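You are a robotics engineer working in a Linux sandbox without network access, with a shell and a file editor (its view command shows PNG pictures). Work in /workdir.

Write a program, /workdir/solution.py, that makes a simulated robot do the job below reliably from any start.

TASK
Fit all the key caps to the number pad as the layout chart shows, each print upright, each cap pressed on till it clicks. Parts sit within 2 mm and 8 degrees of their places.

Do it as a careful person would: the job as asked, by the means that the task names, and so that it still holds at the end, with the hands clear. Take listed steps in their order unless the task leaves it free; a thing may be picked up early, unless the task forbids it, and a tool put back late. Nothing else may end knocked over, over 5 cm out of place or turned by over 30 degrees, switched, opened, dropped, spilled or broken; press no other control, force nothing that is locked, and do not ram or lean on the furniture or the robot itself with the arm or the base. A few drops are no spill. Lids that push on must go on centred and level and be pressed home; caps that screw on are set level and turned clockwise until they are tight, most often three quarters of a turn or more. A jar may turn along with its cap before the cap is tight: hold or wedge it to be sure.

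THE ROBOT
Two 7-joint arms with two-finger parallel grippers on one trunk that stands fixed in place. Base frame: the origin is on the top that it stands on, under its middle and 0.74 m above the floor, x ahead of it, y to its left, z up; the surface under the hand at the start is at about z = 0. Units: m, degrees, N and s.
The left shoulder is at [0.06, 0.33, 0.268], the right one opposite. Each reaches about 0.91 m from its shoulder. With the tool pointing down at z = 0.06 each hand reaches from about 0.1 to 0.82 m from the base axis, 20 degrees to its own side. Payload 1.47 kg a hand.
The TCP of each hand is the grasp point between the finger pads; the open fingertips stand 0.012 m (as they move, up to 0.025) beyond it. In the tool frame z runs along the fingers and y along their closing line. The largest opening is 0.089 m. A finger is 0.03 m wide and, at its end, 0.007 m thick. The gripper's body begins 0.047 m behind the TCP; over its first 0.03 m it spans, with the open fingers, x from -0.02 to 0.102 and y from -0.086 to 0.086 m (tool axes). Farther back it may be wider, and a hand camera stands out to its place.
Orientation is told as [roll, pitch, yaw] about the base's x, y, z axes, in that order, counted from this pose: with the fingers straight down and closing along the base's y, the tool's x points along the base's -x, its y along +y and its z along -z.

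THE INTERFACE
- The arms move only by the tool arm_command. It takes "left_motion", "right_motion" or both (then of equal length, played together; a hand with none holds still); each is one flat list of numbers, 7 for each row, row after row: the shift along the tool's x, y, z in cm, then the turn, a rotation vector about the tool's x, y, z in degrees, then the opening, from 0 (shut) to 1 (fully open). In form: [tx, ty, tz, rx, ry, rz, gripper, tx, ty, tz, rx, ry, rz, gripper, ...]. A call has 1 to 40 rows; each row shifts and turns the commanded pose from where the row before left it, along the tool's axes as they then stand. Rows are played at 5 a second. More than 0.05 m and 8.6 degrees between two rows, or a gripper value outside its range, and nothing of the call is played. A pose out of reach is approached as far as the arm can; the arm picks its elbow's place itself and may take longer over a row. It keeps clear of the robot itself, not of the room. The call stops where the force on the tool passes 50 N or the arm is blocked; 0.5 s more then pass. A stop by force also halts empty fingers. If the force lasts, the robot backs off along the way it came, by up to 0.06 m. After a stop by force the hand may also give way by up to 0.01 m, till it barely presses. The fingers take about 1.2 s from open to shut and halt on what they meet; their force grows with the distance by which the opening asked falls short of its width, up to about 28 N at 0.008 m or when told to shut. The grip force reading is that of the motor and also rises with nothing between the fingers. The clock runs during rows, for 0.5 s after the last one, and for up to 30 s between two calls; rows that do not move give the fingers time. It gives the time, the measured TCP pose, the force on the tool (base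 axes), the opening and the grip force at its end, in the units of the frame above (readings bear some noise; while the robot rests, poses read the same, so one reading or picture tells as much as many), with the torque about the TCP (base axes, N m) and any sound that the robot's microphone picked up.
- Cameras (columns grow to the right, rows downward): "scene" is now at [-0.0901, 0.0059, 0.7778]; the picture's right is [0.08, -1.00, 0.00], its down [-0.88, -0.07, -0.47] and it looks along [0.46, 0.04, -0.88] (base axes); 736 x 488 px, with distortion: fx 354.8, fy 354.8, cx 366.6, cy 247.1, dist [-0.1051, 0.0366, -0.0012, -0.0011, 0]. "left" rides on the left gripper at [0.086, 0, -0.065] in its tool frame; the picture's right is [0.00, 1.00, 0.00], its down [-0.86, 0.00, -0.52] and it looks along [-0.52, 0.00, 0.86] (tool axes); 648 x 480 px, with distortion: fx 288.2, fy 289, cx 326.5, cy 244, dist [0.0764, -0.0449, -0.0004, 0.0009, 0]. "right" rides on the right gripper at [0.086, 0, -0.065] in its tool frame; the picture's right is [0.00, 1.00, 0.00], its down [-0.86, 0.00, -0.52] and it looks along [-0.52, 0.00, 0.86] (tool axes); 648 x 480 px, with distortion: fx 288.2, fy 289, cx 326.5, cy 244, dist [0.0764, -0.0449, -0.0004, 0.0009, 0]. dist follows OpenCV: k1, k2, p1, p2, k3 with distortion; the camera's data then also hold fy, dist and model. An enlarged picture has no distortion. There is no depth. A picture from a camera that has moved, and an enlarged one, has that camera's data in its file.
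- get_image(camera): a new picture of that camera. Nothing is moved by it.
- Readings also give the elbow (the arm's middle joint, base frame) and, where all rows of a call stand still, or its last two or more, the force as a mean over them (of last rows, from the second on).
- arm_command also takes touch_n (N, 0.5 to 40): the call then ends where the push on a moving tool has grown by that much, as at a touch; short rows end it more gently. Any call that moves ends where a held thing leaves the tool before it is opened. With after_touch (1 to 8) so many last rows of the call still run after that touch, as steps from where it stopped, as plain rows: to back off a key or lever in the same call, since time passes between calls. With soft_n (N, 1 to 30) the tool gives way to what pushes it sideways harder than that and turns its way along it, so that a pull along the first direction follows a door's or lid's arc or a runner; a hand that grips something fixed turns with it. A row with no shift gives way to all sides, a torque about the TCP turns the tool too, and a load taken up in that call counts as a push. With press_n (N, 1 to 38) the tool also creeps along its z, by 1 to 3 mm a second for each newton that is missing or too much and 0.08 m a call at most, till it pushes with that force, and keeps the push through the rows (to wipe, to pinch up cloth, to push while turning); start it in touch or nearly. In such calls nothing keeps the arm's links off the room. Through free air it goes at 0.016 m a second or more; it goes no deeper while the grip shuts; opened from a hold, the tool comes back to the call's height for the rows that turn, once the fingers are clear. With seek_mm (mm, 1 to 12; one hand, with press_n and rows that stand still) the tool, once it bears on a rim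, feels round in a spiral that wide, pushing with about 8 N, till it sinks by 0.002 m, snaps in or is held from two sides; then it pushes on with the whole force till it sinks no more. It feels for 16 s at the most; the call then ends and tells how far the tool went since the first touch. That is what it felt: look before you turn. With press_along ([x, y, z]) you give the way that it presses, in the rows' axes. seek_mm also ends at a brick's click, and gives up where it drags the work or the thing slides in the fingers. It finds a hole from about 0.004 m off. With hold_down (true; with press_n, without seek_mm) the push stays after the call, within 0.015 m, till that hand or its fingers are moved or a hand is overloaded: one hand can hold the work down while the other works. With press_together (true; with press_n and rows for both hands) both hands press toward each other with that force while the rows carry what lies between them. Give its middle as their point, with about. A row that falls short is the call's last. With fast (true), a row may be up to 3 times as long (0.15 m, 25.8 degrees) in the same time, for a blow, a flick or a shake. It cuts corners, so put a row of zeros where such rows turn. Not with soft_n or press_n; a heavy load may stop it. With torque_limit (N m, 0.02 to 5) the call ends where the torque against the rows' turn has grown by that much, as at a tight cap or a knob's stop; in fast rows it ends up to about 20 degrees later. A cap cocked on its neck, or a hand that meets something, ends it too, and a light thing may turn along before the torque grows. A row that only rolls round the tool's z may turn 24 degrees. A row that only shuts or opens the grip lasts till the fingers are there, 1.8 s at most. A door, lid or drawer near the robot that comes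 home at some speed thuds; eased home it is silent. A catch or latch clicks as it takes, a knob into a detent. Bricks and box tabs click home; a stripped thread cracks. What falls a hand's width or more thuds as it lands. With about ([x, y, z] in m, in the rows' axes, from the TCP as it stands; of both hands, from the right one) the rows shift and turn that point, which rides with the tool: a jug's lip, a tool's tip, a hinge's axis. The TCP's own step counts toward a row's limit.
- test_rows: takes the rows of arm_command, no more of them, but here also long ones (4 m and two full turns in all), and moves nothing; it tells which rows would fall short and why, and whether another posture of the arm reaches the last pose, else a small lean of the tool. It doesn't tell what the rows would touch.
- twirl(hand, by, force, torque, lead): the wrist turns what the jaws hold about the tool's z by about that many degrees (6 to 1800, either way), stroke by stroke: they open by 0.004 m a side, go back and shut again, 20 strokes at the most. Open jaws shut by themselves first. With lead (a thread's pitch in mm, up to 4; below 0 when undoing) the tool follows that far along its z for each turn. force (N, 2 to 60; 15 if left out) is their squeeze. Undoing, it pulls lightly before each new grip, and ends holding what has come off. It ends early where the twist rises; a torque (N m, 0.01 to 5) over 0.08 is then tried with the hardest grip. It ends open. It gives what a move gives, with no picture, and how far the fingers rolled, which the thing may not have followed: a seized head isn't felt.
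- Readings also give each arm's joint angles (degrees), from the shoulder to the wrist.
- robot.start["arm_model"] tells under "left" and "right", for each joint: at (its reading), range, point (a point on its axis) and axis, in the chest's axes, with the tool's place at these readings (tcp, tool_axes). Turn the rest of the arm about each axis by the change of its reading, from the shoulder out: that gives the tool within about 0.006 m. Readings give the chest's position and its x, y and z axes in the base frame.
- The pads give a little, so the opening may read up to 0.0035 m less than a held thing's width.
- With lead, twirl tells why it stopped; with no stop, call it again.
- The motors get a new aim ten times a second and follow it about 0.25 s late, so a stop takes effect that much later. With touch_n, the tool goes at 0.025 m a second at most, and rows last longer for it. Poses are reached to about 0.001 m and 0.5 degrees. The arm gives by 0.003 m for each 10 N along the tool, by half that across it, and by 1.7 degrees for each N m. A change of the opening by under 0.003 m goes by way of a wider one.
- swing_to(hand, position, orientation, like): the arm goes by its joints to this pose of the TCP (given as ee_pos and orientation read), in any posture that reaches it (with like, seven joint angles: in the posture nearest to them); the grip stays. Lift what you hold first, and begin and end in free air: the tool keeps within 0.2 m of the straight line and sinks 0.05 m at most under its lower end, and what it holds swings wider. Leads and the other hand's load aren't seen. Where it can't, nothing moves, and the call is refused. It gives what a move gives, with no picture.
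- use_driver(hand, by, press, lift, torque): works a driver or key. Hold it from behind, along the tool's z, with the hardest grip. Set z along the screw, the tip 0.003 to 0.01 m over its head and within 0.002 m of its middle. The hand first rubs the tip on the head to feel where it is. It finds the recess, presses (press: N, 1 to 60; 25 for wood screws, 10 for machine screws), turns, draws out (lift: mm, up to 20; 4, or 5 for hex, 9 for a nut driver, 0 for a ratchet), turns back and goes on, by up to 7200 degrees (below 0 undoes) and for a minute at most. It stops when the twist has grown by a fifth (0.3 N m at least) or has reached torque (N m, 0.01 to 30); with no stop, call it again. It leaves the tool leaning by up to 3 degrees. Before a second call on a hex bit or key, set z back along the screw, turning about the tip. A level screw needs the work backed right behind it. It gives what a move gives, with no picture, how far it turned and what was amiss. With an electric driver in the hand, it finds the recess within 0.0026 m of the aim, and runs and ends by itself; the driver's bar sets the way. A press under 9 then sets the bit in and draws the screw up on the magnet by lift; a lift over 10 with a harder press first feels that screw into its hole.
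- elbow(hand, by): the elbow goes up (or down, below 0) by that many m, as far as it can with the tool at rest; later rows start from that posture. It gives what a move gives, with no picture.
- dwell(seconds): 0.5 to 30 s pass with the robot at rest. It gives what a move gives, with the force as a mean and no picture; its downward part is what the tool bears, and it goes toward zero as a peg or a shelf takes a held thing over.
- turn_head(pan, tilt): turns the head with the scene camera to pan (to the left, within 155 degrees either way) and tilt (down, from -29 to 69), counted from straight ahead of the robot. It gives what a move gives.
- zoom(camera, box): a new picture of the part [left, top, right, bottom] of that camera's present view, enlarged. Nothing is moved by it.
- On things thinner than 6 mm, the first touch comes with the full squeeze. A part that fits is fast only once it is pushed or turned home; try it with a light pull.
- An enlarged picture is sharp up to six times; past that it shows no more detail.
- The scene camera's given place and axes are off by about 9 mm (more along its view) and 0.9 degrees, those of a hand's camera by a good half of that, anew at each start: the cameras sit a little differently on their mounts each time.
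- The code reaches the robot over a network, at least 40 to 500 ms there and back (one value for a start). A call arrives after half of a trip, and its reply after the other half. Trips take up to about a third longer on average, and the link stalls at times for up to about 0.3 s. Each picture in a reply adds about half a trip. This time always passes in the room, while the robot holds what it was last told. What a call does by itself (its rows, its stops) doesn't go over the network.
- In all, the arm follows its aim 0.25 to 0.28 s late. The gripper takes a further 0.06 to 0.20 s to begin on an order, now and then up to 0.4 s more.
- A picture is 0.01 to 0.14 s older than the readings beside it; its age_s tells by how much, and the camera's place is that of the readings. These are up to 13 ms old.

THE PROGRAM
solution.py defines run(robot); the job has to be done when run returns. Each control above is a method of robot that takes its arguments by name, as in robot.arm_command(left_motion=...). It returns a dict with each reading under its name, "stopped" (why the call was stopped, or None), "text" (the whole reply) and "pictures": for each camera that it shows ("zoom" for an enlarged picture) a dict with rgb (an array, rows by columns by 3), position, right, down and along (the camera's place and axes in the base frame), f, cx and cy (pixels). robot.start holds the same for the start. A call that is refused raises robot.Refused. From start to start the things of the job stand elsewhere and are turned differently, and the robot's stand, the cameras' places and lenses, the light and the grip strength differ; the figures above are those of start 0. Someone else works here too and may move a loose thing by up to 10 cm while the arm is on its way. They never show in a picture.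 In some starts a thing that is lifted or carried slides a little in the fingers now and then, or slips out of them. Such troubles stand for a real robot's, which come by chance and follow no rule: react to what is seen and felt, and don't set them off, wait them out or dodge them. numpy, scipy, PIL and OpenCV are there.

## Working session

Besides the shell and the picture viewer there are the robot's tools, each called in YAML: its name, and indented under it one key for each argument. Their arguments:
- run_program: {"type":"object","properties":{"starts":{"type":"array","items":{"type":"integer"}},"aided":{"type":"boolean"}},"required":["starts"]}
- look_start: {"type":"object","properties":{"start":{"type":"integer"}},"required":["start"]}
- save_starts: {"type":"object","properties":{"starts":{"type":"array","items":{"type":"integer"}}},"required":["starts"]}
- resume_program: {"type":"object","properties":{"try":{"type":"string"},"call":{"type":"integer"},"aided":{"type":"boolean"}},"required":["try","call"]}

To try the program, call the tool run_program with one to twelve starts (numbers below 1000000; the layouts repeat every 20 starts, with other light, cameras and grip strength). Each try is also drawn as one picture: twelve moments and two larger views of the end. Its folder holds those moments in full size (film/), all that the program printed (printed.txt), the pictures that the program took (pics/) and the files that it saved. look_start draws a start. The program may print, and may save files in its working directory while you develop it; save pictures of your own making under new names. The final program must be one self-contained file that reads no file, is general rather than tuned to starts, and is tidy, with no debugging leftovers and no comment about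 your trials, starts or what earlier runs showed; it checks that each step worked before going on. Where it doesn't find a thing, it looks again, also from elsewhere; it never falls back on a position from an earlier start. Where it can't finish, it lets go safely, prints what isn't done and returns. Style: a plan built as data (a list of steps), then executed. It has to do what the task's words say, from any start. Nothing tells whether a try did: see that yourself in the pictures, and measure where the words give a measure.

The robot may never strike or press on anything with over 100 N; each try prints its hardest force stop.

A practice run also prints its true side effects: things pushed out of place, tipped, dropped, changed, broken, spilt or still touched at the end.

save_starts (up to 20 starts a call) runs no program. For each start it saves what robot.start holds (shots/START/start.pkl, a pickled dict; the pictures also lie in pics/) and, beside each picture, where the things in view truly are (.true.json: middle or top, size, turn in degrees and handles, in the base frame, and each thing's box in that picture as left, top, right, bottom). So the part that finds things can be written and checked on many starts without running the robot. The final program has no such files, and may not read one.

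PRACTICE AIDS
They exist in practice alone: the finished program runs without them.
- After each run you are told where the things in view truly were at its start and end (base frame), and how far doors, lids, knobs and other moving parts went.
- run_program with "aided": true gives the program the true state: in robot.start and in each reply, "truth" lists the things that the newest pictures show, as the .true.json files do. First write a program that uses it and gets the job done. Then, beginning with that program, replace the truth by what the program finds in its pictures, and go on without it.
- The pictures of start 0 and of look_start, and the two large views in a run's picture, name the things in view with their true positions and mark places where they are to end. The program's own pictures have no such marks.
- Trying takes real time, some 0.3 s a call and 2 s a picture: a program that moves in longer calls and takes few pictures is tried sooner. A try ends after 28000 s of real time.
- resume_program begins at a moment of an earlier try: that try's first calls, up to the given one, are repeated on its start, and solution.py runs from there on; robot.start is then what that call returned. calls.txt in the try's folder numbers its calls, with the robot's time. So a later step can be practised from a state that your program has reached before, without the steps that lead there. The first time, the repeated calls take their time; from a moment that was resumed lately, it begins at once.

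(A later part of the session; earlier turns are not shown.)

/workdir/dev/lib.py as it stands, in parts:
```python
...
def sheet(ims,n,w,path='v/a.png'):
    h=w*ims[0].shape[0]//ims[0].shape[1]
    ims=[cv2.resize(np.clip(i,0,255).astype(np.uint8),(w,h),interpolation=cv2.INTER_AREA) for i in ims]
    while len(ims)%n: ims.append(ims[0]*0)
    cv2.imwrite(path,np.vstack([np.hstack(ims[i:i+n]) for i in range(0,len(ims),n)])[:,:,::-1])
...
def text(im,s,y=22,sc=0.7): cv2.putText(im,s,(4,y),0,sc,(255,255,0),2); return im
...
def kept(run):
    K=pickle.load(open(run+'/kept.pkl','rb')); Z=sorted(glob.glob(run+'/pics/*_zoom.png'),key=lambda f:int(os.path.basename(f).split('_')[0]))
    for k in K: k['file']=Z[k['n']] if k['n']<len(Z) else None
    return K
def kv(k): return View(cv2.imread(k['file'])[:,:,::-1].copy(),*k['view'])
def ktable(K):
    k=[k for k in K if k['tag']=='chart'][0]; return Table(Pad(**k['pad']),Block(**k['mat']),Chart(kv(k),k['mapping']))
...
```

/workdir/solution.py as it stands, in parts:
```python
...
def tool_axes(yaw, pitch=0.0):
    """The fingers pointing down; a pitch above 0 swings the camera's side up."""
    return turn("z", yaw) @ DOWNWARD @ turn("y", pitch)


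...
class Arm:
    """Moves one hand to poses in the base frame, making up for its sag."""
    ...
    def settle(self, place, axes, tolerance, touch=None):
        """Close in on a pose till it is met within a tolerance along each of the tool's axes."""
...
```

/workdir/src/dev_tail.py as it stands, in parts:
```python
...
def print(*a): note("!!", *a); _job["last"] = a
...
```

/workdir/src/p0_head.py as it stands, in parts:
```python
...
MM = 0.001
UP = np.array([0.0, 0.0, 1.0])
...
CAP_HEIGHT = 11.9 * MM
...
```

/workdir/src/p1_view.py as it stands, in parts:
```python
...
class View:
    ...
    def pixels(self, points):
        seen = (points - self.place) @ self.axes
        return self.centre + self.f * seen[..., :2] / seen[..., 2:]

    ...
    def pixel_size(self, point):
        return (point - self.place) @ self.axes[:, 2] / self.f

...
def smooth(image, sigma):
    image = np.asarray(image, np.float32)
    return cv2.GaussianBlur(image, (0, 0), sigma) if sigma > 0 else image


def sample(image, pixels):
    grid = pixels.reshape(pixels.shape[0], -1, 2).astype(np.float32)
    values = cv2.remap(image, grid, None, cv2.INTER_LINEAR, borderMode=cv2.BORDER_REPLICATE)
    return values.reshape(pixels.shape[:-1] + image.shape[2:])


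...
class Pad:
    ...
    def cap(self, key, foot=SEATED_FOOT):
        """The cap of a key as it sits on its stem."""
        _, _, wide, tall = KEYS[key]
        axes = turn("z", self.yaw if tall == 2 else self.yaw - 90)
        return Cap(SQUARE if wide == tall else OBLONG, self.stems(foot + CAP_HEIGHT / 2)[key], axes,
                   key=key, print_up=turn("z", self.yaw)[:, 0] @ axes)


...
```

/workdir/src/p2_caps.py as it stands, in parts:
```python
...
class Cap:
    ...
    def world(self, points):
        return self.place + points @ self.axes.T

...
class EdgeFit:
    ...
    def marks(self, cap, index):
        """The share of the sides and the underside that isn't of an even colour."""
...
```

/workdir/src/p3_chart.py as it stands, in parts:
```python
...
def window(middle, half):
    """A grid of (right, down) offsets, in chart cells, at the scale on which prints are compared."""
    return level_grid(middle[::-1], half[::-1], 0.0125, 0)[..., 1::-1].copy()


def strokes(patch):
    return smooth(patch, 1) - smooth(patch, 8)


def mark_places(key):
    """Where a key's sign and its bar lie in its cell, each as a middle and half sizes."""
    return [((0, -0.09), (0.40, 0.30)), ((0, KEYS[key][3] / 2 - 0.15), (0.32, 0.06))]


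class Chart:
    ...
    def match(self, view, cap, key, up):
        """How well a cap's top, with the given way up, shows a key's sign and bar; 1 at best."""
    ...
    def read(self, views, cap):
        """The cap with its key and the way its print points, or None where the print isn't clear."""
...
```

```bash
cd /workdir && cat dev/lib.py; cat src/p2_caps.py
```

```text
import sys,glob,pickle,time,os
for f in sorted(glob.glob('/workdir/src/p*.py')): exec(compile(open(f).read(),f,'exec'))
np.set_printoptions(suppress=True,linewidth=170,precision=2)
R0=np.diag([-1.,1.,-1.])
RC=np.array([[0,1,0],[-np.cos(np.radians(CAMERA_LEAN)),0,-np.sin(np.radians(CAMERA_LEAN))],[-np.sin(np.radians(CAMERA_LEAN)),0,np.cos(np.radians(CAMERA_LEAN))]]).T
def mk(v):
    p=v['pic']; c=np.array([p['cx'],p['cy']])
    if v['cam']=='scene': return View(p['rgb'],p['f'],c,np.array(p['position']),np.array([p['right'],p['down'],p['along']]).T)
    h=v['cam']; P=np.array(v['r'][h+'_ee_pos']); R=Rotation.from_euler('xyz',v['r'][h+'_orientation'],degrees=True).as_matrix()@R0
    return View(p['rgb'],p['f'],c,P+R@CAMERA_PLACE,R@RC)
def sheet(ims,n,w,path='v/a.png'):
    h=w*ims[0].shape[0]//ims[0].shape[1]
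    ims=[cv2.resize(np.clip(i,0,255).astype(np.uint8),(w,h),interpolation=cv2.INTER_AREA) for i in ims]
    while len(ims)%n: ims.append(ims[0]*0)
    cv2.imwrite(path,np.vstack([np.hstack(ims[i:i+n]) for i in range(0,len(ims),n)])[:,:,::-1])
def draw(view,cap,img=None,col=(0,255,0)):
    im=np.ascontiguousarray(np.clip(view.rgb if img is None else img,0,255).astype(np.uint8))
    f=cap.facing(view); P=view.pixels(cap.world(cap.shape.corners))
    for a,b,f1,f2 in EDGES:
        if max(f[f1],f[f2])>0: cv2.line(im,tuple(np.rint(P[a]*16).astype(int)),tuple(np.rint(P[b]*16).astype(int)),col,1,cv2.LINE_AA,4)
    return im
def text(im,s,y=22,sc=0.7): cv2.putText(im,s,(4,y),0,sc,(255,255,0),2); return im
def capviews():
    C=pickle.load(open('dev/cal.pkl','rb')); out=[]
    for d in sorted(C):
        V=pickle.load(open(d+'/views.pkl','rb'))
        for v in V:
            if v['tag']=='cap' and not (d[-3:]=='100' and v['cam']=='left'):
                t=min(v['truth'] or [v['t']],key=lambda t:np.hypot(*(np.array(t['centre'][:2])-v['t']['centre'][:2])))
                if np.hypot(*(np.array(t['centre'][:2])-v['t']['centre'][:2]))>0.003: continue
                out.append((d[-3:],v['i'],mk(v).moved(C[d][v['cam']]),v['t'],v))
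    return out
def chart0():
    import json
    rgb=cv2.imread('runs/003_start0/pics/005_zoom.png')[:,:,::-1].copy(); j=json.load(open('runs/003_start0/pics/005_zoom.json')); j['rgb']=rgb
    return Chart(mk(dict(pic=j,cam='scene')),chart_homography(rgb))
def kept(run):
    K=pickle.load(open(run+'/kept.pkl','rb')); Z=sorted(glob.glob(run+'/pics/*_zoom.png'),key=lambda f:int(os.path.basename(f).split('_')[0]))
    for k in K: k['file']=Z[k['n']] if k['n']<len(Z) else None
    return K
def kv(k): return View(cv2.imread(k['file'])[:,:,::-1].copy(),*k['view'])
def ktable(K):
    k=[k for k in K if k['tag']=='chart'][0]; return Table(Pad(**k['pad']),Block(**k['mat']),Chart(kv(k),k['mapping']))
def note(*a): print(*a)


# ---------------------------------------------------------------- the shape of a cap

# Corners 0-3 are the foot, 4-7 the top and 8-11 the mouth of the socket.  Faces 0-3 are the sides.
TOP, UNDERSIDE = 4, 5
RING = np.array([[-1, -1], [1, -1], [1, 1], [-1, 1]])
FACES = np.array([[i, (i + 1) % 4, 4 + (i + 1) % 4, 4 + i] for i in range(4)] + [[4, 5, 6, 7], [3, 2, 1, 0]])
EDGES = np.array([[i, (i + 1) % 4, i, UNDERSIDE] for i in range(4)]
                 + [[4 + i, 4 + (i + 1) % 4, i, TOP] for i in range(4)]
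                 + [[i, 4 + i, i, (i - 1) % 4] for i in range(4)]
                 + [[8 + i, 8 + (i + 1) % 4, UNDERSIDE, UNDERSIDE] for i in range(4)])
DRAFT = np.degrees(np.arctan2(CAP_TAPER, CAP_HEIGHT))


class Shape:
    """A cap of given half sizes, with its edges cut into pieces of about 3 mm."""

    def __init__(self, half):
        self.half = np.array(half)
        levels = [(self.half, -0.5), (self.half - CAP_TAPER, 0.5), (SOCKET, -0.5)]
        self.corners = np.vstack([np.c_[RING * size, np.full(4, z * CAP_HEIGHT)] for size, z in levels])
        self.faces = self.corners[FACES]
        normals = np.cross(self.faces[:, 1] - self.faces[:, 0], self.faces[:, 2] - self.faces[:, 1])
        self.normals = normals / length(normals)[:, None]
        pieces = []
        for first, last, *faces in EDGES:
            span = self.corners[last] - self.corners[first]
            count = max(1, round(length(span) / (3 * MM)) - 1)
            pieces += [(self.corners[first] + span * (i + 1) / (count + 1), span / length(span), faces)
                       for i in range(count)]
        self.middles, self.directions, self.borders = (np.array(column) for column in zip(*pieces))


SQUARE, OBLONG = Shape((SHORT, SHORT)), Shape((LONG, SHORT))


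@dataclass
class Cap:
    shape: Shape
    place: np.ndarray
    axes: np.ndarray
    score: float = 0.0
    key: int = None             # known once the print has been read,
    print_up: np.ndarray = None     # with the way its top points, in the cap's axes

    def world(self, points):
        return self.place + points @ self.axes.T

    def corners(self):
        return self.world(self.shape.corners[:8])

    def tilt(self):
        return np.degrees(np.arccos(np.clip(self.axes[2, 2], -1, 1)))

    def seen_from(self, place, axes):
        """This cap in the frame with the given place and axes."""
        return replace(self, place=(self.place - place) @ axes, axes=axes.T @ self.axes)

    def distance(self, points):
        """How far points lie outside the cap, at the least; below 0 inside."""
        offsets = np.sum(self.shape.normals * self.shape.faces[:, 0], axis=1)
        return ((points - self.place) @ self.axes @ self.shape.normals.T - offsets).max(-1)

    def silhouette(self, mask, pixels_of):
        cv2.fillConvexPoly(mask, cv2.convexHull(np.rint(pixels_of(self.corners())).astype(np.int32)), 1)

    def facing(self, view):
        """The cosine of the angle at which the camera sees each face."""
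        sight = view.place - self.world(self.shape.faces.mean(1))
        return np.sum(self.shape.normals @ self.axes.T * sight, axis=1) / length(sight)

    def edges(self, view):
        """Middle, image direction and weight of each piece of edge that the camera sees."""
        facing = self.facing(view)[self.shape.borders]
        middles = self.world(self.shape.middles)
        along = view.pixels(middles + MM * self.shape.directions @ self.axes.T) - view.pixels(middles)
        socket = self.shape.borders[:, 0] == self.shape.borders[:, 1]
        weight = np.where(facing.min(1) > 0, 0.6, 1.0) + socket
        weight *= np.minimum(1, length(along) * view.pixel_size(self.place) / MM)
        seen = facing.max(1) > np.where(socket, 0.2, 0.06)
        return np.flatnonzero(seen), middles[seen], (along / length(along)[:, None])[seen], weight[seen]


def resting(shape, xy, axes, level):
    """A cap whose lowest corner is at the given height."""
    return Cap(shape, np.r_[xy, level - (shape.corners @ axes[2]).min()], axes)


# The ways a cap comes to rest: its shape, its attitude, the turn after which it looks the same.
POSTURES = [(SQUARE, np.eye(3), 90), (SQUARE, turn("x", 90 + DRAFT), 360), (SQUARE, turn("x", 180), 90),
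            (OBLONG, np.eye(3), 180), (OBLONG, turn("x", 90 + DRAFT), 360), (OBLONG, turn("x", 180), 180),
            (OBLONG, turn("y", 90 + DRAFT), 360)]


# ---------------------------------------------------------------- fitting the shape to pictures

class EdgeSearch:
    """Slides the edges of a cap over the surroundings of a point in one view."""
    BINS = 12

    def __init__(self, view, point, reach, step):
        self.shifts = round(reach / step)
        self.view = view.crop(point, reach + 30 * MM, step)
        image = smooth(tones(self.view.rgb), 0.6)
        dx, dy = (cv2.Sobel(image, cv2.CV_32F, *order, scale=1 / 8) for order in ((1, 0), (0, 1)))
        even, odd = (dx * dx - dy * dy).sum(2), 2 * (dx * dy).sum(2)
        strength = np.hypot(even, odd) ** 0.5
        normal = np.arctan2(odd, even) / 2
        crest = np.maximum(strength - 0.8 * smooth(strength, 2), 0)
        crest = crest / (crest + 0.012)
        self.maps = np.array([smooth(crest * (np.abs(np.sin(normal - np.pi * i / self.BINS)) ** 12 - 0.2), 0.6)
                              for i in range(self.BINS)])
        self.windows = np.lib.stride_tricks.sliding_window_view(self.maps, (2 * self.shifts + 1,) * 2, (1, 2))

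    def template(self, cap):
        _, middles, along, weight = cap.edges(self.view)
        bins = np.rint(np.arctan2(along[:, 1], along[:, 0]) / np.pi * self.BINS).astype(int) % self.BINS
        return middles, bins, (weight / weight.sum()).astype(np.float32)

    def slide(self, cap):
        """The cap, shifted on its level to where its edges fit best."""
        middles, bins, weight = self.template(cap)
        at = np.clip(np.rint(self.view.pixels(middles)).astype(int) - self.shifts, 0, self.windows.shape[1] - 1)
        score = np.tensordot(weight, self.windows[bins, at[:, 1], at[:, 0]], 1)
        row, column = np.unravel_index(score.argmax(), score.shape)
        pixel = self.view.pixels(cap.place) + [column - self.shifts, row - self.shifts]
        return replace(cap, place=self.view.on_level(pixel, cap.place[2]), score=float(score.max()))

    def choose(self, cap, places):
        """The cap at the best of the given places, with this view's evidence added."""
        middles, bins, weight = self.template(cap)
        at = np.rint(self.view.pixels(middles + (places - cap.place)[:, None])).astype(int)
        at = np.clip(at, 0, self.maps.shape[1] - 1)
        score = self.maps[bins, at[..., 1], at[..., 0]] @ weight
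        return replace(cap, place=places[score.argmax()], score=cap.score + float(score.max()))


class EdgeFit:
    """Draws a cap's edges onto those in one or more views, and rates the result."""
    STEP = 0.1 * MM
    ACROSS = np.arange(-22, 23)

    def __init__(self, views, point, reach, others=()):
        self.sources = views
        self.views = [view.crop(point, reach + 30 * MM, 2 * self.STEP) for view in views]
        self.images = [smooth(tones(view.rgb), 0.5) for view in self.views]
        self.nearby = [other for other in others if length(other.place - point) < reach + 45 * MM]

    def in_sight(self, points, view):
        """Which points aren't hidden by the other caps."""
        sight = view.place - points
        rays = points[:, None] + (sight / length(sight)[:, None])[:, None] * np.arange(2, 20, 2)[:, None] * MM
        return np.all([np.ones(len(points))] + [other.distance(rays).min(1) > 0.3 * MM for other in self.nearby], 0)

    def profiles(self, cap, index):
        """How sharply the colour changes across each piece of edge, at steps to either side of it."""
        view = self.views[index]
        pieces, middles, along, weight = cap.edges(view)
        weight = weight * self.in_sight(middles, view) + 1e-6
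        normal = along[:, ::-1] * [-1, 1]
        at = view.pixels(middles)
        grid = (at[:, None, None] + 0.5 * self.ACROSS[:, None, None] * normal[:, None, None]
                + 2.0 * np.arange(-2, 3)[:, None] * along[:, None, None])
        colours = sample(self.images[index], grid).mean(2)
        change = length(np.gradient(colours, axis=1)) * MM / self.STEP
        crest = np.maximum(change[:, 6:-6] - 0.5 * (change[:, :-12] + change[:, 12:]), 0)
        crest *= self.sources[index].holds(middles)[:, None]
        return pieces, at, normal, weight, crest / (crest + 0.08)

    def refine(self, cap, freedom):
        """Freedom is how far the cap may shift (mm) and turn (degrees) along the base axes."""
        start, offsets = cap, self.ACROSS[6:-6]
        state = np.zeros(6)

        def posed(x):
            return replace(start, place=start.place + x[:3] * MM,
                           axes=Rotation.from_rotvec(x[3:], degrees=True).as_matrix() @ start.axes)

        for window in (10, 7, 4, 3, 3):
            cap, nudged = posed(state), [posed(state + 0.01 * unit) for unit in np.eye(6)]
            rows, wanted = [np.diag(1 / np.array(freedom))], [-state / freedom]
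            for index, view in enumerate(self.views):
                pieces, at, normal, weight, crest = self.profiles(cap, index)
                pull = (crest * np.exp(-0.5 * (offsets / window) ** 2)) ** 2
                peak = np.clip(pull.argmax(1), 2, len(offsets) - 3)[:, None] + np.arange(-2, 3)
                height = np.take_along_axis(crest, peak, 1) ** 4 + 1e-9
                miss = (height * offsets[peak]).sum(1) / height.sum(1)
                trust = np.sqrt(weight * pull.max(1) / (1 + (miss / window) ** 2) ** 2) / 2.0
                moved = [view.pixels(other.world(cap.shape.middles[pieces])) - at for other in nudged]
                rows.append(trust[:, None] * np.sum(np.array(moved) * normal, axis=2).T * 2 / 0.01)
                wanted.append(trust * miss)
            state = state + np.linalg.lstsq(np.vstack(rows), np.concatenate(wanted), rcond=None)[0]
        cap = posed(state)
        return replace(cap, score=self.rate(cap))

    def rate(self, cap):
        """Well over 0.5 where the edges show and the plain faces are plain; a long cap is more evidence."""
        scores = []
        closeness = np.exp(-0.5 * (self.ACROSS[6:-6] / 3.5) ** 2)
        for index, view in enumerate(self.views):
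            _, _, _, weight, crest = self.profiles(cap, index)
            found = np.average((crest * closeness).max(1), weights=weight)
            scores.append(found - 0.6 * self.marks(cap, index))
        return float(0.5 + (np.mean(scores) - 0.5) * (1.5 if cap.shape is OBLONG else 1))

    def marks(self, cap, index):
        """The share of the sides and the underside that isn't of an even colour."""
        view, total, area = self.views[index], 0.0, 1e-9
        facing = cap.facing(view)
        u, v = (w[..., None] for w in np.meshgrid(np.linspace(0.12, 0.88, 14), np.linspace(0.15, 0.85, 9)))
        for face in np.flatnonzero(facing > 0.15):
            a, b, c, d = cap.shape.faces[face]
            points = ((a * (1 - u) + b * u) * (1 - v) + (d * (1 - u) + c * u) * v).reshape(-1, 3)
            if face == UNDERSIDE:
                points = points[np.abs(points[:, :2]).max(1) > SOCKET + 0.8 * MM]
            size = facing[face] * length(np.cross(b - a, d - a))
            area += size
            points = points[self.in_sight(cap.world(points), view)]
            if face != TOP and len(points) > 10:
                colours = sample(self.images[index], view.pixels(cap.world(points)))
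                plane = np.c_[points / MM, np.ones(len(points))]
                uneven = length(colours - plane @ np.linalg.lstsq(plane, colours, rcond=None)[0])
                total += size * np.clip((uneven - 0.06) / 0.15, 0, 1).mean()
        return total / area


FLAT = (5, 5, 0.3, 0.7, 0.7, 10)
FREE = (5, 5, 5, 12, 12, 12)


def best_first(caps):
    return sorted(caps, key=lambda cap: -cap.score)


def resting_caps(views, xy, reach, levels):
    """The likeliest caps that rest on a face near a point, the best first."""
    point = np.r_[xy, np.mean(levels) + 7 * MM]
    search, fit = EdgeSearch(views[0], point, reach, 0.45 * MM), EdgeFit(views, point, reach)
    rough = []
    for (shape, attitude, period), level in product(POSTURES, levels):
        slid = best_first(search.slide(resting(shape, xy, turn("z", yaw) @ attitude, level))
                          for yaw in range(0, period, 6 if shape is SQUARE else 4))
        rough += slid[:1] + [cap for cap in slid if cap.axes[:, 2] @ slid[0].axes[:, 2] < 0.8][:1]
    return best_first(fit.refine(cap, FLAT) for cap in best_first(rough)[:10])


def tilted_caps(views, xy, reach, heights, others=()):
    """The likeliest caps in any attitude, their middle within the given heights; it takes two views."""
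    point = np.r_[xy, np.mean(heights)]
    first, second = (EdgeSearch(view, point, reach + 10 * MM * i, 0.65 * MM) for i, view in enumerate(views[:2]))
    fit = EdgeFit(views, point, reach + 10 * MM, others)
    count, caps = 330, []
    leans = Rotation.from_euler("yz", [[np.arccos(1 - (2 * i + 1) / count), 2.39996 * i] for i in range(count)])
    for shape, spins in ((SQUARE, np.arange(0, 90, 10)), (OBLONG, np.arange(0, 180, 9))):
        spun = [turn("z", spin) for spin in spins]
        rough = best_first(first.slide(Cap(shape, point, lean @ spin)) for lean in leans.as_matrix() for spin in spun)
        levels = np.arange(*heights, 0.5 * MM)[:, None]
        rough = best_first(second.choose(cap, first.view.on_level(first.view.pixels(cap.place), levels))
                           for cap in rough[:300])
        rough = [cap for cap in rough if all(other.distance(cap.place) > 3 * MM for other in fit.nearby)]
        rough = best_first(fit.refine(cap, FREE) for cap in rough[:14])
        caps += [fit.refine(cap, FREE) for cap in rough[:3]]
    return best_first(caps)
```

```bash
cd /workdir && cat src/p5_grasp.py; tail -4 runs/012_start0/log.txt | cut -c1-200; grep -n "" runs/012_start0/calls.txt | sed -n '1,3p;186,200p' | cut -c1-150
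```

```text
# ---------------------------------------------------------------- choosing a grip

DOWNWARD = np.diag([-1.0, 1.0, -1.0])
GRIP_DEPTH = 3.6 * MM       # shallow, so that the fingertips stay above the neighbours on the pad
PAD_REACH = 13 * MM         # half the width of a finger that can be trusted to bear


def tool_axes(yaw, pitch=0.0):
    """The fingers pointing down; a pitch above 0 swings the camera's side up."""
    return turn("z", yaw) @ DOWNWARD @ turn("y", pitch)


def tool_yaw(axes):
    return heading(axes[:, 1]) - 90


def fingertip(width):
    """How far the fingertips stand beyond the TCP at an opening."""
    return np.sqrt((55 * MM) ** 2 - (width / 2 - 9 * MM) ** 2) - 29.7 * MM


def box_points(xs, ys, zs):
    return np.array(list(product(xs, ys, zs)))


def finger_points(shut, wide):
    """Points on both fingers, from the middle of their tips, as they shut from a wider opening."""
    xs = np.linspace(-15, 15, 13) * MM
    tips = box_points(xs, np.linspace(shut / 2, wide / 2 + 7 * MM, 5), [0])
    flanks = np.vstack([box_points(xs, [shut / 2, wide / 2 + 7 * MM + z / 8], [-z]) for z in np.arange(4, 30, 5) * MM])
    one = np.vstack([tips, flanks])
    return np.vstack([one, one * [1, -1, 1]])


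def hand_points(width):
    """Points round the gripper's body, its camera and the wrist, in the tool's frame."""
    span = np.linspace(-1, 1, 5)
    knuckles = max(0.05, 0.042 + width / 2)
    return np.vstack([box_points([-0.016, 0.016], span * (0.025 + width / 2), [-0.02]),
                      box_points([-0.02, 0.02], span * knuckles, [-0.047]),
                      box_points([0.045, 0.07, 0.102], [-0.025, 0, 0.025], [-0.047, -0.085]),
                      box_points(span * 0.04, span * 0.055, [-0.085]),
                      box_points([-0.06, 0.06], [-0.06, 0.06], [-0.17, -0.28])])


def clearance(points, obstacles):
    return min([points[:, 2].min()] + [obstacle.distance(points).min() for obstacle in obstacles])


@dataclass
class Grasp:
    place: np.ndarray
    axes: np.ndarray
    width: float
    opening: float
    pitch_down: float       # the tool's pitch for putting the cap down on the mat; None if it can go on the pad
    cost: float


def landing(held, fingers):
    """The best pitch for letting go of a cap held thus in the tool's frame, and what it costs."""
    options = []
    for pitch in range(-20, 61, 5):
        up = tool_axes(0, pitch)[2]
        downness = held.shape.normals @ held.axes.T @ -up
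        face = downness.argmax()
        askew = np.degrees(np.arccos(min(1.0, downness[face])))
        on_end = held.shape is OBLONG and face in (1, 3)
        turns_left = {UNDERSIDE: 0, TOP: 2}.get(face, 3 if on_end else 1)
        drop = max(0.0, (held.corners() @ up).min() - (fingers @ up).min() + MM)
        options.append((10 * turns_left + (askew / 14) ** 2 + 0.4 * drop / MM + abs(pitch) / 100, pitch))
    return min(options)


def grasps(cap, near, far):
    """The ways to take a cap, cheapest first; the fingers must miss what is near, the hand what is far too."""
    found = []
    u, v = (w.ravel() for w in np.meshgrid(*[np.linspace(-0.95, 0.95, 20)] * 2))
    for axis, sign in product(range(3), (1, -1)):
        closing = sign * cap.axes[:, axis]
        if abs(closing[2]) > 0.5:
            continue
        if abs(closing[2]) < 0.1:
            closing = np.r_[closing[:2], 0] / length(closing[:2])
        down = closing * closing[2] - UP
        upright = np.c_[np.cross(closing, down / length(down)), closing, down / length(down)]
        sizes = np.r_[cap.shape.half - CAP_TAPER / 2, CAP_HEIGHT / 2]
        face = np.insert(np.c_[u, v] * np.delete(sizes, axis), axis, 0, axis=1)
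        face_area = 4 * np.prod(np.delete(sizes, axis))
        width = np.ptp(cap.shape.corners[:, axis])
        for pitch in (0, -20, -10, 15, 30):
            axes = upright @ turn("y", pitch)
            local = cap.seen_from(cap.place, axes)
            side, highest = local.world(face), local.corners()[:, 2].min()
            for shift, depth in product(np.arange(-21, 22, 3) * MM, (GRIP_DEPTH, 6 * MM, 9 * MM)):
                tip = np.array([shift, 0, highest + depth])
                bearing = face_area * np.mean((np.abs(side[:, 0] - shift) < PAD_REACH) & (side[:, 2] < tip[2]))
                if bearing < 22 * MM ** 2:
                    continue
                for slack in (3.5 * MM, 1.2 * MM):
                    fingers = finger_points(width - 2 * MM, width + 2 * slack)
                    room = clearance(cap.place + (tip + fingers) @ axes.T, near)
                    if room > 2 * MM:
                        break
                place = cap.place + axes @ (tip - UP * fingertip(width))
                if room < 0.8 * MM or clearance(place + hand_points(width + 2 * slack) @ axes.T, near + far) < 8 * MM:
                    continue
                cost = (2 * max(0.0, 2.5 - room / MM) + (slack < 2 * MM) + abs(pitch) / 20 + abs(shift) / MM / 8
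                        + max(0.0, 70 - bearing / MM ** 2) / 10)
                ready = (cap.key is not None and cap.tilt() < 5 and pitch == 0 and depth == GRIP_DEPTH
                         and abs(shift) < 7 * MM and width < 3 * SHORT)
                extra, pitch_down = (-10, None) if ready else landing(replace(local, place=-tip), fingers)
                found.append(Grasp(place, axes, width, width + 2 * slack, pitch_down, cost + extra))
    return sorted(found, key=lambda grasp: grasp.cost)
1325 !! No cap lies at [0.53 0.07] now.
1332 !! Giving up: no further cap could be fitted.
1332 !! Not fitted: the key in row 1, column 1.
1332 end, real 1949 s, cpu 146
1:1 2.9 s swing_to
2:2 5.3 s swing_to
3:3 6.8 s turn_head
186:186 305.6 s test_rows
187:187 307.4 s arm_command
188:188 309.4 s arm_command
189:189 310.5 s arm_command
190:190 312.2 s arm_command
191:191 313.4 s arm_command
192:192 315.5 s arm_command
193:193 315.8 s zoom
194:194 317.6 s arm_command
195:195 318.7 s arm_command
196:196 319.7 s arm_command
197:197 321.1 s arm_command
198:198 322.2 s arm_command
199:199 323.2 s arm_command
200:200 324.8 s arm_command
```

```bash
cd /workdir && cat > dev/t_h.py <<'E'
exec(open('dev/lib.py').read())
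K=kept('runs/012_start0'); T=ktable(K)
H=[k for k in K if k['tag']=='held']
ims=[]
for k in [H[0],H[5],H[9],H[10],H[-1]]:
    v=kv(k); ims.append(text(v.rgb.copy(),str(k['key'])))
P=[k for k in K if k['tag']=='pad'][3]; v=kv(P); ims.append(v.rgb)
print([ (key,round(float(T.chart.match(v,T.pad.cap(key),key,T.pad.cap(key).print_up)),2)) for key in P['fitted']])
sheet(ims,3,520)
E
python dev/t_h.py
```

```text
[(1, -0.26), (2, -0.31), (3, -0.05), (4, -0.32), (5, -0.61), (6, -0.52), (7, -0.28), (8, -0.58), (9, -0.31), (10, -0.33), (11, 0.4), (12, 0.21), (13, 0.23), (14, 0.13), (15, -0.39), (16, -0.53)]
```

View /workdir/v/a.png

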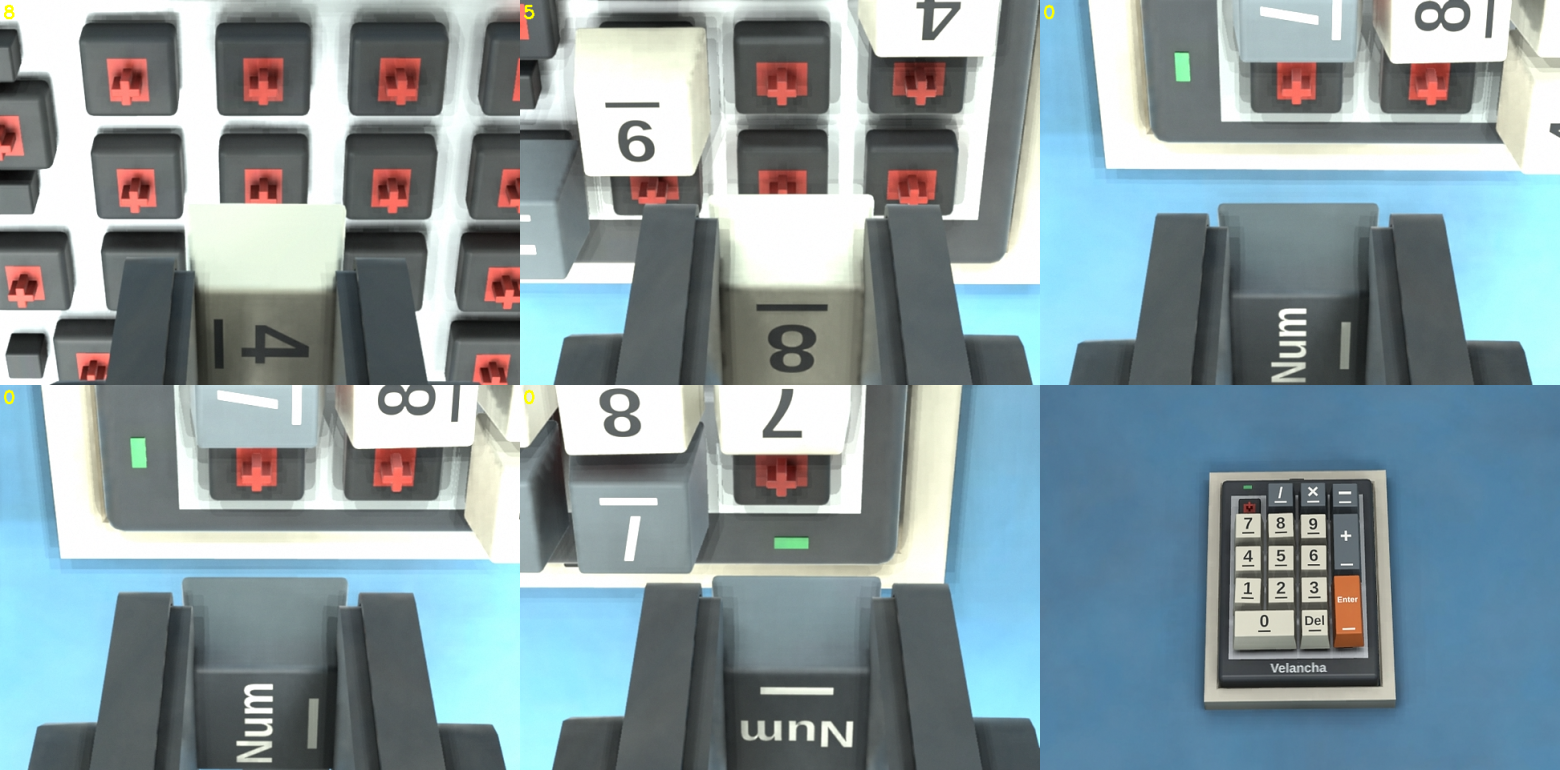

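```bash
cd /workdir && python - <<'E'
import re
s=open('dev/lib.py').read()
s=s.replace("""    for k in K: k['file']=Z[k['n']] if k['n']<len(Z) else None
""","""    import json
    F=[json.load(open(z[:-3]+'json')) for z in Z]
    for k in K:
        c=[i for i in range(min(k['n']+1,len(Z))) if abs(F[i]['f']-k['view'][0])<0.02 and abs(F[i]['cx']-k['view'][1][0])<0.02 and abs(F[i]['cy']-k['view'][1][1])<0.02]
        k['file']=Z[c[-1]] if c else None
""")
open('dev/lib.py','w').write(s)
E
cat > dev/t_h.py <<'E'
exec(open('dev/lib.py').read())
K=kept('runs/012_start0'); T=ktable(K)
print(sum(k['file'] is None for k in K),len(K))
for P in [k for k in K if k['tag']=='pad'][2:5]:
  v=kv(P)
  print([ (key,round(float(T.chart.match(v,T.pad.cap(key),key,T.pad.cap(key).print_up)),2)) for key in range(17)])
E
python dev/t_h.py; cat src/p1_view.py src/p4_table.py
```

```text
0 201
[(0, 0.26), (1, 0.86), (2, 0.87), (3, 0.98), (4, 0.7), (5, 0.68), (6, 0.97), (7, 0.95), (8, 0.99), (9, 0.97), (10, 0.97), (11, 0.97), (12, 0.97), (13, 0.97), (14, 0.2), (15, 0.98), (16, 0.92)]
[(0, 0.26), (1, 0.88), (2, 0.98), (3, 0.98), (4, 0.69), (5, 0.71), (6, 0.97), (7, 0.98), (8, 0.99), (9, 0.97), (10, 0.97), (11, 0.97), (12, 0.98), (13, 0.98), (14, 0.28), (15, 0.99), (16, 0.94)]
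[(0, 0.72), (1, 0.85), (2, 0.89), (3, 0.98), (4, 0.72), (5, 0.69), (6, 0.98), (7, 0.98), (8, 0.97), (9, 0.98), (10, 0.99), (11, 0.97), (12, 0.98), (13, 0.98), (14, 0.26), (15, 0.97), (16, 0.91)]


# ---------------------------------------------------------------- pictures

@dataclass
class View:
    """A pinhole picture with the place and axes (right, down, along) of its camera."""
    rgb: np.ndarray
    f: float
    centre: np.ndarray
    place: np.ndarray
    axes: np.ndarray

    def pixels(self, points):
        seen = (points - self.place) @ self.axes
        return self.centre + self.f * seen[..., :2] / seen[..., 2:]

    def on_level(self, pixels, z):
        flat = (np.asarray(pixels, float) - self.centre) / self.f
        rays = flat @ self.axes[:, :2].T + self.axes[:, 2]
        return self.place + rays * (z - self.place[2]) / rays[..., 2:]

    def holds(self, points, margin=2):
        at = self.pixels(points)
        return np.all((at >= margin) & (at < np.array(self.rgb.shape[1::-1]) - 1 - margin), axis=-1)

    def pixel_size(self, point):
        return (point - self.place) @ self.axes[:, 2] / self.f

    def colours(self, points, blur=0.0):
        return sample(smooth(self.rgb, blur), self.pixels(points))

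    def crop(self, point, reach, step):
        """The surroundings of a point, redrawn with pixels of the given size."""
        scale = self.pixel_size(point) / step
        half = round(reach / step)
        shift = half - scale * self.pixels(point)
        rgb = cv2.warpAffine(smooth(self.rgb, 0.4 / scale if scale < 0.8 else 0),
                             np.c_[scale * np.eye(2), shift], (2 * half + 1,) * 2, borderMode=cv2.BORDER_REPLICATE)
        return replace(self, rgb=rgb, f=self.f * scale, centre=self.centre * scale + shift)

    def seen_from(self, place, axes):
        return replace(self, place=(self.place - place) @ axes, axes=axes.T @ self.axes)

    def moved(self, error):
        """This view with its camera shifted (mm) and turned (degrees) along its own axes."""
        return replace(self, place=self.place + self.axes @ error[:3] * MM,
                       axes=self.axes @ Rotation.from_rotvec(error[3:6], degrees=True).as_matrix())


def smooth(image, sigma):
    image = np.asarray(image, np.float32)
    return cv2.GaussianBlur(image, (0, 0), sigma) if sigma > 0 else image


def sample(image, pixels):
    grid = pixels.reshape(pixels.shape[0], -1, 2).astype(np.float32)
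    values = cv2.remap(image, grid, None, cv2.INTER_LINEAR, borderMode=cv2.BORDER_REPLICATE)
    return values.reshape(pixels.shape[:-1] + image.shape[2:])


def tones(rgb):
    """Colours on a scale where differences don't depend on the exposure."""
    return np.log(np.asarray(rgb, np.float32) + 25)


def redness(rgb):
    return (rgb[..., 0] - rgb[..., 1:].mean(-1)) / (rgb.mean(-1) + 15)


def blueness(rgb):
    return (rgb[..., 2] - rgb[..., 0]) / (rgb[..., 2] + rgb[..., 0] + 20)


def outlines(mask):
    """The outer contours of a mask, the largest first."""
    found, _ = cv2.findContours(mask.astype(np.uint8), cv2.RETR_EXTERNAL, cv2.CHAIN_APPROX_NONE)
    return sorted(found, key=cv2.contourArea, reverse=True)


def centroid(contour):
    moments = cv2.moments(contour)
    return np.array([moments["m10"], moments["m01"]]) / moments["m00"]


# ---------------------------------------------------------------- the pad

@dataclass
class Pad:
    middle: np.ndarray
    yaw: float

    def stems(self, z=STEM_RED):
        return np.r_[self.middle, z] + STEM_GRID @ turn("z", self.yaw).T

    def cap(self, key, foot=SEATED_FOOT):
        """The cap of a key as it sits on its stem."""
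        _, _, wide, tall = KEYS[key]
        axes = turn("z", self.yaw if tall == 2 else self.yaw - 90)
        return Cap(SQUARE if wide == tall else OBLONG, self.stems(foot + CAP_HEIGHT / 2)[key], axes,
                   key=key, print_up=turn("z", self.yaw)[:, 0] @ axes)


def find_pad(view, middle, half, yaws):
    """The place where the pattern of red stems fits best, or None."""
    grid = level_grid(middle, np.add(half, 50 * MM), MM, STEM_RED)
    red = redness(view.colours(grid, blur=0.5 * MM / view.pixel_size(np.r_[middle, STEM_RED]))) * view.holds(grid)
    red = np.maximum(red, 0)
    spots = np.clip((smooth(red, 2) - smooth(red, 6)) / 0.08, -1, 1)
    rows, columns = np.array(spots.shape) - 100
    best, pad = 7.0, None
    for yaw in yaws:
        offsets = 50 + np.rint(STEM_GRID @ turn("z", yaw).T / MM).astype(int)
        score = smooth(sum(spots[i:i + rows, j:j + columns] for i, j, _ in offsets), 1)
        i, j = np.unravel_index(score.argmax(), score.shape)
        if score[i, j] > best:
            best, pad = score[i, j], Pad(grid[i + 50, j + 50, :2], yaw)
    return pad


def stem_pixels(view, pad):
    """The bare stems that a view shows near their expected places: {key: pixel}."""
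    step, found = 0.15 * MM, {}
    red = redness(smooth(view.rgb, 1))
    for key, stem in enumerate(pad.stems()):
        grid = level_grid(stem[:2], (8 * MM, 8 * MM), step, STEM_RED)
        if not view.holds(grid[::10, ::10]).all():
            continue
        patch = sample(red, view.pixels(grid))
        low, high = np.percentile(patch, (30, 96))
        if high - low < 0.3:
            continue
        mask = cv2.morphologyEx((patch > low + 0.4 * (high - low)).astype(np.uint8), cv2.MORPH_CLOSE, np.ones((5, 5)))
        contour = outlines(mask)[0]
        if 18 * MM ** 2 < cv2.contourArea(contour) * step ** 2 < 70 * MM ** 2:
            j, i = centroid(contour)
            found[key] = view.pixels(grid[0, 0] + step * np.array([i, j, 0]))
    return found


def stem_errors(view, pad, pixels):
    """How far (mm) the stems are seen from where the pad has them; a stem looks taller from aside."""
    stems = pad.stems()[list(pixels)]
    slope = length((view.place - stems)[:, :2]) / (view.place[2] - STEM_RED)
    expected = view.pixels(stems + np.outer(0.5 * MM * slope, UP))
    return (expected - np.array(list(pixels.values()))) * view.pixel_size(stems)[:, None] / MM


def calibrate(sightings, pad, spread, pad_known=False):
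    """Fit a camera's mounting error, and the pad, to pairs of a view and its stem pixels."""
    def unpack(x):
        return x[:6], pad if pad_known else Pad(pad.middle + x[6:8] * MM, pad.yaw + x[8])

    def residuals(x):
        error, placed = unpack(x)
        misses = [stem_errors(view.moved(error), placed, pixels) for view, pixels in sightings]
        return np.concatenate([np.r_[(m - m.mean(0)).ravel() / 0.12, m.mean(0) / 0.1] for m in misses]
                              + [x[:6] / np.repeat(spread, 3), x[6:] / 100])

    fit = least_squares(residuals, np.zeros(9), loss="soft_l1", f_scale=2)
    error, placed = unpack(fit.x)
    miss = np.median(np.concatenate([length(stem_errors(view.moved(error), placed, px)) for view, px in sightings]))
    return error, placed, miss * MM


# ---------------------------------------------------------------- the mat and what lies about

@dataclass
class Block:
    """An upright box on the table."""
    middle: np.ndarray
    half: np.ndarray
    yaw: float
    top: float

    def local(self, points):
        return (points[..., :2] - self.middle) @ turn("z", self.yaw)[:2, :2]

    def world(self, offsets, z):
        flat = self.middle + offsets @ turn("z", self.yaw)[:2, :2].T
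        return np.concatenate([flat, np.full(flat.shape[:-1] + (1,), z)], axis=-1)

    def outside(self, points):
        """How far points lie outside the outline, seen from above; below 0 inside."""
        return (np.abs(self.local(points)) - self.half).max(-1)

    def distance(self, points):
        return np.maximum(self.outside(points), points[..., 2] - self.top)


def find_mat(view, pad):
    """The blue mat round the pad, or None."""
    grid = level_grid(pad.middle, (0.3, 0.5), MM, MAT_TOP)
    blue = blueness(view.colours(grid)) * view.holds(grid)
    typical = np.median(blue[length(grid[..., :2] - pad.middle) < 0.14])
    found = outlines(cv2.morphologyEx((blue > 0.6 * typical).astype(np.uint8), cv2.MORPH_OPEN, np.ones((9, 9))))
    if typical < 0.1 or not found:
        return None
    (j, i), (wide, deep), angle = cv2.minAreaRect(found[0])
    yaw = (45 - angle) % 90 - 45
    half = np.array([deep, wide] if round((yaw + angle) / 90) % 2 == 0 else [wide, deep]) * MM / 2
    return Block(grid[0, 0, :2] + MM * np.array([i, j]), half, yaw, MAT_TOP)


def mat_as_seen(view, mat, near):
    """The mat with its sides near a point moved to where a close view shows them."""
    steps = np.arange(-10, 10.1, 0.2) * MM
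    for axis in (0, 1):
        spot = mat.local(near)
        side = np.sign(spot[axis])
        offsets = np.zeros((41, len(steps), 2))
        offsets[..., axis] = side * (mat.half[axis] + steps)
        offsets[..., 1 - axis] = spot[1 - axis] + np.linspace(-0.05, 0.05, 41)[:, None]
        points = mat.world(offsets, MAT_TOP)
        usable = view.holds(points).all(1) & (np.abs(offsets[:, 0, 1 - axis]) < mat.half[1 - axis] - 5 * MM)
        if usable.sum() < 8:
            continue
        blue = smooth(view.colours(points[usable], blur=1) @ np.float32([-1, 0, 1]), 1)
        fall = np.median(blue[:, :-4] - blue[:, 4:], axis=0)
        if fall.max() > 0.3 * np.median(blue[:, :10]) > 3:
            shift = steps[fall.argmax() + 2] / 2 * np.eye(2)[axis]
            mat = replace(mat, middle=mat.world(side * shift, 0)[:2], half=mat.half + shift)
    return mat


@dataclass
class Table:
    """The things that stay in place while the caps are fitted."""
    pad: Pad
    mat: Block
    chart: Chart

    def pad_blocks(self):
        """The nest, the case and the field of stems."""
        sizes = [((69.5, 54.5), NEST_TOP), ((61, 46.5), CASE_TOP), ((45, 35.5), STEM_TOP)]
        return [Block(self.pad.middle, np.array(half) * MM, self.pad.yaw, top) for half, top in sizes]

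    def on_pad(self, point):
        return self.pad_blocks()[0].outside(point) < 0

    def resting_cap(self, views, point, reach):
        """The likeliest cap that rests on the mat or the table near a point."""
        def likelihood(cap):
            if cap.corners()[:, 2].min() > MAT_TOP / 2:
                return cap.score - 0.2 * (self.mat.outside(cap.place) > 4 * MM)
            return cap.score - 0.2 * (self.mat.outside(cap.corners()).min() < -5 * MM)

        edge = self.mat.outside(point)
        levels = [0] * int(edge > -reach - 10 * MM) + [MAT_TOP] * int(edge < reach + 10 * MM)
        return max(resting_caps(views, point[:2], reach, levels), key=likelihood)

    def oddness(self, view, grid):
        """How plainly each point of a grid differs from the bare mat or table; about 1 at a cap's outline."""
        shades = smooth(tones(view.colours(grid, blur=0.4 * MM / view.pixel_size(grid.mean((0, 1))))), 0.7)
        pixels = view.pixels(grid)
        low, nest = view.on_level(pixels, 0), self.pad_blocks()[0]
        clear = view.holds(grid) & (np.minimum(nest.outside(grid), nest.outside(view.on_level(pixels, NEST_TOP))) > 2 * MM)
        table = (self.mat.outside(grid) > 3 * MM) & (self.mat.outside(low) > 2.5 * MM) & ~self.chart.covers(low)
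        table &= (low[..., 0] > TRUNK_SHADE[0]) | (np.abs(low[..., 1]) > TRUNK_SHADE[1])
        for shoulder in SHOULDERS.values():
            table &= length(low[..., :2] - shoulder) > ARM_FOOT
        odd = np.zeros(clear.shape, np.float32)
        for ground in (clear & (self.mat.outside(grid) < -2 * MM), clear & table):
            if ground.sum() < 200:
                continue
            filled = np.where(ground[..., None], shades, np.median(shades[ground], axis=0))
            change = shades - 3.2 - cv2.medianBlur(((filled - 3.2) * 100).astype(np.uint8), 51) / 100
            lighter = change.mean(2)
            tint = length(change - lighter[..., None])
            odd[ground] = np.maximum(tint / 0.04, np.maximum(lighter / 0.15, -lighter / 0.4))[ground]
        return odd

    def loose_caps(self, view, middle, half, known=()):
        """Whatever looks like a cap in a stretch of the mat and the table, apart from the known ones."""
        grid = level_grid(middle, np.add(half, 25 * MM), MM, MAT_TOP)
        odd = self.oddness(view, grid)
        blobs = cv2.morphologyEx((odd > 1).astype(np.uint8), cv2.MORPH_OPEN, np.ones((4, 4)))
        weight = np.minimum(odd / 2, 1) * cv2.dilate(blobs, np.ones((3, 3)))
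        wanted = np.all(np.abs(grid[..., :2] - middle) <= half, axis=-1)
        explained, caps = np.zeros_like(blobs), []

        def cells(points):
            return (view.on_level(view.pixels(points), MAT_TOP) - grid[0, 0])[:, 1::-1] / MM

        for cap in known:
            cap.silhouette(explained, cells)
        while True:
            rest = smooth(weight * (1 - cv2.dilate(explained, np.ones((7, 7)))), 6)
            peaks = rest * (rest == cv2.dilate(rest, np.ones((5, 5)))) * wanted
            i, j = np.unravel_index(peaks.argmax(), peaks.shape)
            if peaks[i, j] < 0.12 or len(caps) > 2 * len(KEYS):
                return caps
            cap = self.resting_cap([view], grid[i, j], 14 * MM)
            covered = np.zeros_like(blobs)
            cap.silhouette(covered, cells)
            caps.append(replace(cap, score=cap.score + 0.5 * (np.sum(weight * covered * (1 - explained)) / covered.sum() - 0.6)))
            explained |= cv2.circle(covered, (int(j), int(i)), 7, 1, cv2.FILLED)
```

```bash
cd /workdir && cat > dev/t_h.py <<'E'
exec(open('dev/lib.py').read())
K=kept('runs/012_start0'); T=ktable(K)
P=[k for k in K if k['tag']=='pad'][4]; v=kv(P); self=T.chart
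ims=[]
for key in (0,4,7,14,15,8):
    cap=T.pad.cap(key); up=cap.print_up
    grey = smooth(v.rgb.mean(2), 0.1 * MM / v.pixel_size(cap.place))
    out=[]
    for (middle, half), mark in zip(mark_places(key), self.marks[key]):
        offsets = window(middle, np.add(half, (0.15, 0.25)))
        offsets[..., 1] += middle[1] * 0.16 * (middle[1] > 0.5)
        points = self.CELL_ON_CAP * offsets @ np.array([np.cross(up, UP), -up]) + UP * CAP_HEIGHT / 2
        patch = sample(grey, v.pixels(cap.world(points)))
        m=cv2.matchTemplate(strokes(patch), mark, cv2.TM_CCOEFF_NORMED); i,j=np.unravel_index(m.argmax(),m.shape)
        out.append((round(float(m.max()),2), round((j-(m.shape[1]-1)/2)*0.0125,3), round((i-(m.shape[0]-1)/2)*0.0125,3)))
    print(key,out)
E
python dev/t_h.py
```

```text
0 [(0.83, np.float64(-0.025), np.float64(-0.112)), (0.9, np.float64(-0.025), np.float64(-0.15))]
4 [(0.97, np.float64(-0.038), np.float64(-0.125)), (0.94, np.float64(-0.038), np.float64(-0.15))]
7 [(0.98, np.float64(-0.038), np.float64(-0.162)), (0.91, np.float64(-0.038), np.float64(-0.075))]
14 [(0.85, np.float64(-0.038), np.float64(-0.225)), (0.9, np.float64(-0.025), np.float64(-0.125))]
15 [(0.98, np.float64(-0.025), np.float64(-0.05)), (0.93, np.float64(-0.038), np.float64(-0.088))]
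8 [(0.96, np.float64(-0.025), np.float64(-0.062)), (0.93, np.float64(-0.038), np.float64(-0.088))]
```

```bash
cd /workdir && sed -n '203,210p' runs/012_start0/calls.txt; cp solution.py dev/solution_full.py; python - <<'E'
s=open('dev/solution_full.py').read()
s+='''

def run(robot):
    arm = Arm(robot, "left"); arm.opening = 0
    axes = tool_axes(0); xy = np.array([0.36395, 0.0095])
    arm.settle(np.r_[xy, 0.076], axes, np.array([1, 1, 0.3]) * MM)
    out = []
    for i in range(26):
        r = robot.arm_command(left_motion=[0, 0, 0.03, 0, 0, 0, 0] + [0] * 21)
        out.append("%.1f/%.1f%s" % (r["left_ee_pos"][2] * 1000, r["left_ft_force"][2], "S" if "heard" in r["text"] else ""))
    builtins.print(" ".join(out)); out = []
    for i in range(8):
        r = robot.arm_command(left_motion=[0, 0, -0.1, 0, 0, 0, 0] + [0] * 21)
        out.append("%.1f/%.1f%s" % (r["left_ee_pos"][2] * 1000, r["left_ft_force"][2], "S" if "heard" in r["text"] else ""))
    builtins.print(" ".join(out))
'''
open('solution.py','w').write(s)
E
```

```text
203 328.3 s zoom
204 330.3 s arm_command
205 332.6 s arm_command
206 334.9 s arm_command
207 336.8 s arm_command
208 338.9 s arm_command
209 339.9 s arm_command
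210 340.2 s test_rows
```

resume_program:
  try: "012_start0"
  call: 204

```text
start 0: the program crashed; ended at 322 s after 0 calls; force stops 0; side effects: none; picture: runs/013_start0/film.png
truly, at the start (base frame, m): key cap middle [0.31, 0.343, 0.006], turned -60.0 degrees; key cap middle [0.452, 0.304, 0.02], turned -134.0 degrees; key cap middle [0.351, -0.198, 0.02], turned -80.0 degrees; key cap middle [0.485, 0.055, 0.02], turned 170.0 degrees; key cap middle [0.216, -0.202, 0.02], turned 74.0 degrees; key cap middle [0.286, 0.184, 0.02], turned -43.0 degrees; key cap middle [0.224, 0.034, 0.02], turned 55.0 degrees; key cap middle [0.204, -0.017, 0.02], turned 121.0 degrees; key cap middle [0.295, 0.071, 0.02], turned 104.0 degrees; key cap middle [0.343, 0.239, 0.02], turned -81.0 degrees; key cap middle [0.477, -0.041, 0.02], turned -62.0 degrees; key cap middle [0.461, 0.202, 0.02], turned -111.0 degrees; key cap middle [0.399, 0.102, 0.02], turned -80.0 degrees; key cap middle [0.257, -0.145, 0.02], turned -46.0 degrees; key cap middle [0.265, -0.318, 0.02], turned -67.0 degrees; key cap middle [0.163, -0.093, 0.008], turned 96.0 degrees
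truly, at the end (base frame, m): key cap middle [0.31, 0.343, 0.006], turned -60.0 degrees; key cap middle [0.452, 0.304, 0.02], turned -134.0 degrees; key cap middle [0.351, -0.198, 0.02], turned -80.0 degrees; key cap middle [0.383, -0.028, 0.042], turned -88.0 degrees; key cap middle [0.216, -0.202, 0.02], turned 74.0 degrees; key cap middle [0.364, 0.01, 0.043], turned -91.0 degrees; key cap middle [0.364, -0.009, 0.042], turned -90.0 degrees; key cap middle [0.204, -0.017, 0.02], turned 121.0 degrees; key cap middle [0.345, 0.029, 0.043], turned -90.0 degrees; key cap middle [0.343, 0.239, 0.02], turned -81.0 degrees; key cap middle [0.477, -0.041, 0.02], turned -62.0 degrees; key cap middle [0.461, 0.202, 0.02], turned -111.0 degrees; key cap middle [0.326, 0.01, 0.042], turned -89.0 degrees; key cap middle [0.257, -0.145, 0.02], turned -46.0 degrees; key cap middle [0.265, -0.318, 0.02], turned -67.0 degrees; key cap middle [0.163, -0.093, 0.008], turned 96.0 degrees
Traceback (most recent call last):
  File "solution.py", line 1606, in run
    arm = Arm(robot, "left"); arm.opening = 0
  File "solution.py", line 914, in __init__
    self.camera = Camera(robot, hand, self.camera_pose)
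                  ~~~~~~^^^^^^^^^^^^^^^^^^^^^^^^^^^^^^^
  File "solution.py", line 872, in __init__
    self.lens = robot.start["pictures"][name]
                ~~~~~~~~~~~~~~~~~~~~~~~^^^^^^
KeyError: 'left'
```

```bash
cd /workdir && python - <<'E'
s=open('solution.py').read()
s=s.replace('''    arm = Arm(robot, "left"); arm.opening = 0''','''    import os; builtins.print(os.getcwd(), os.path.exists("/workdir/runs/012_start0/log.txt"), list(robot.start["pictures"]))
    robot.start["pictures"].update(robot.get_image(camera="left")["pictures"])
    arm = Arm(robot, "left"); arm.opening = 0''')
open('solution.py','w').write(s)
E
```

```text
(no output)
```

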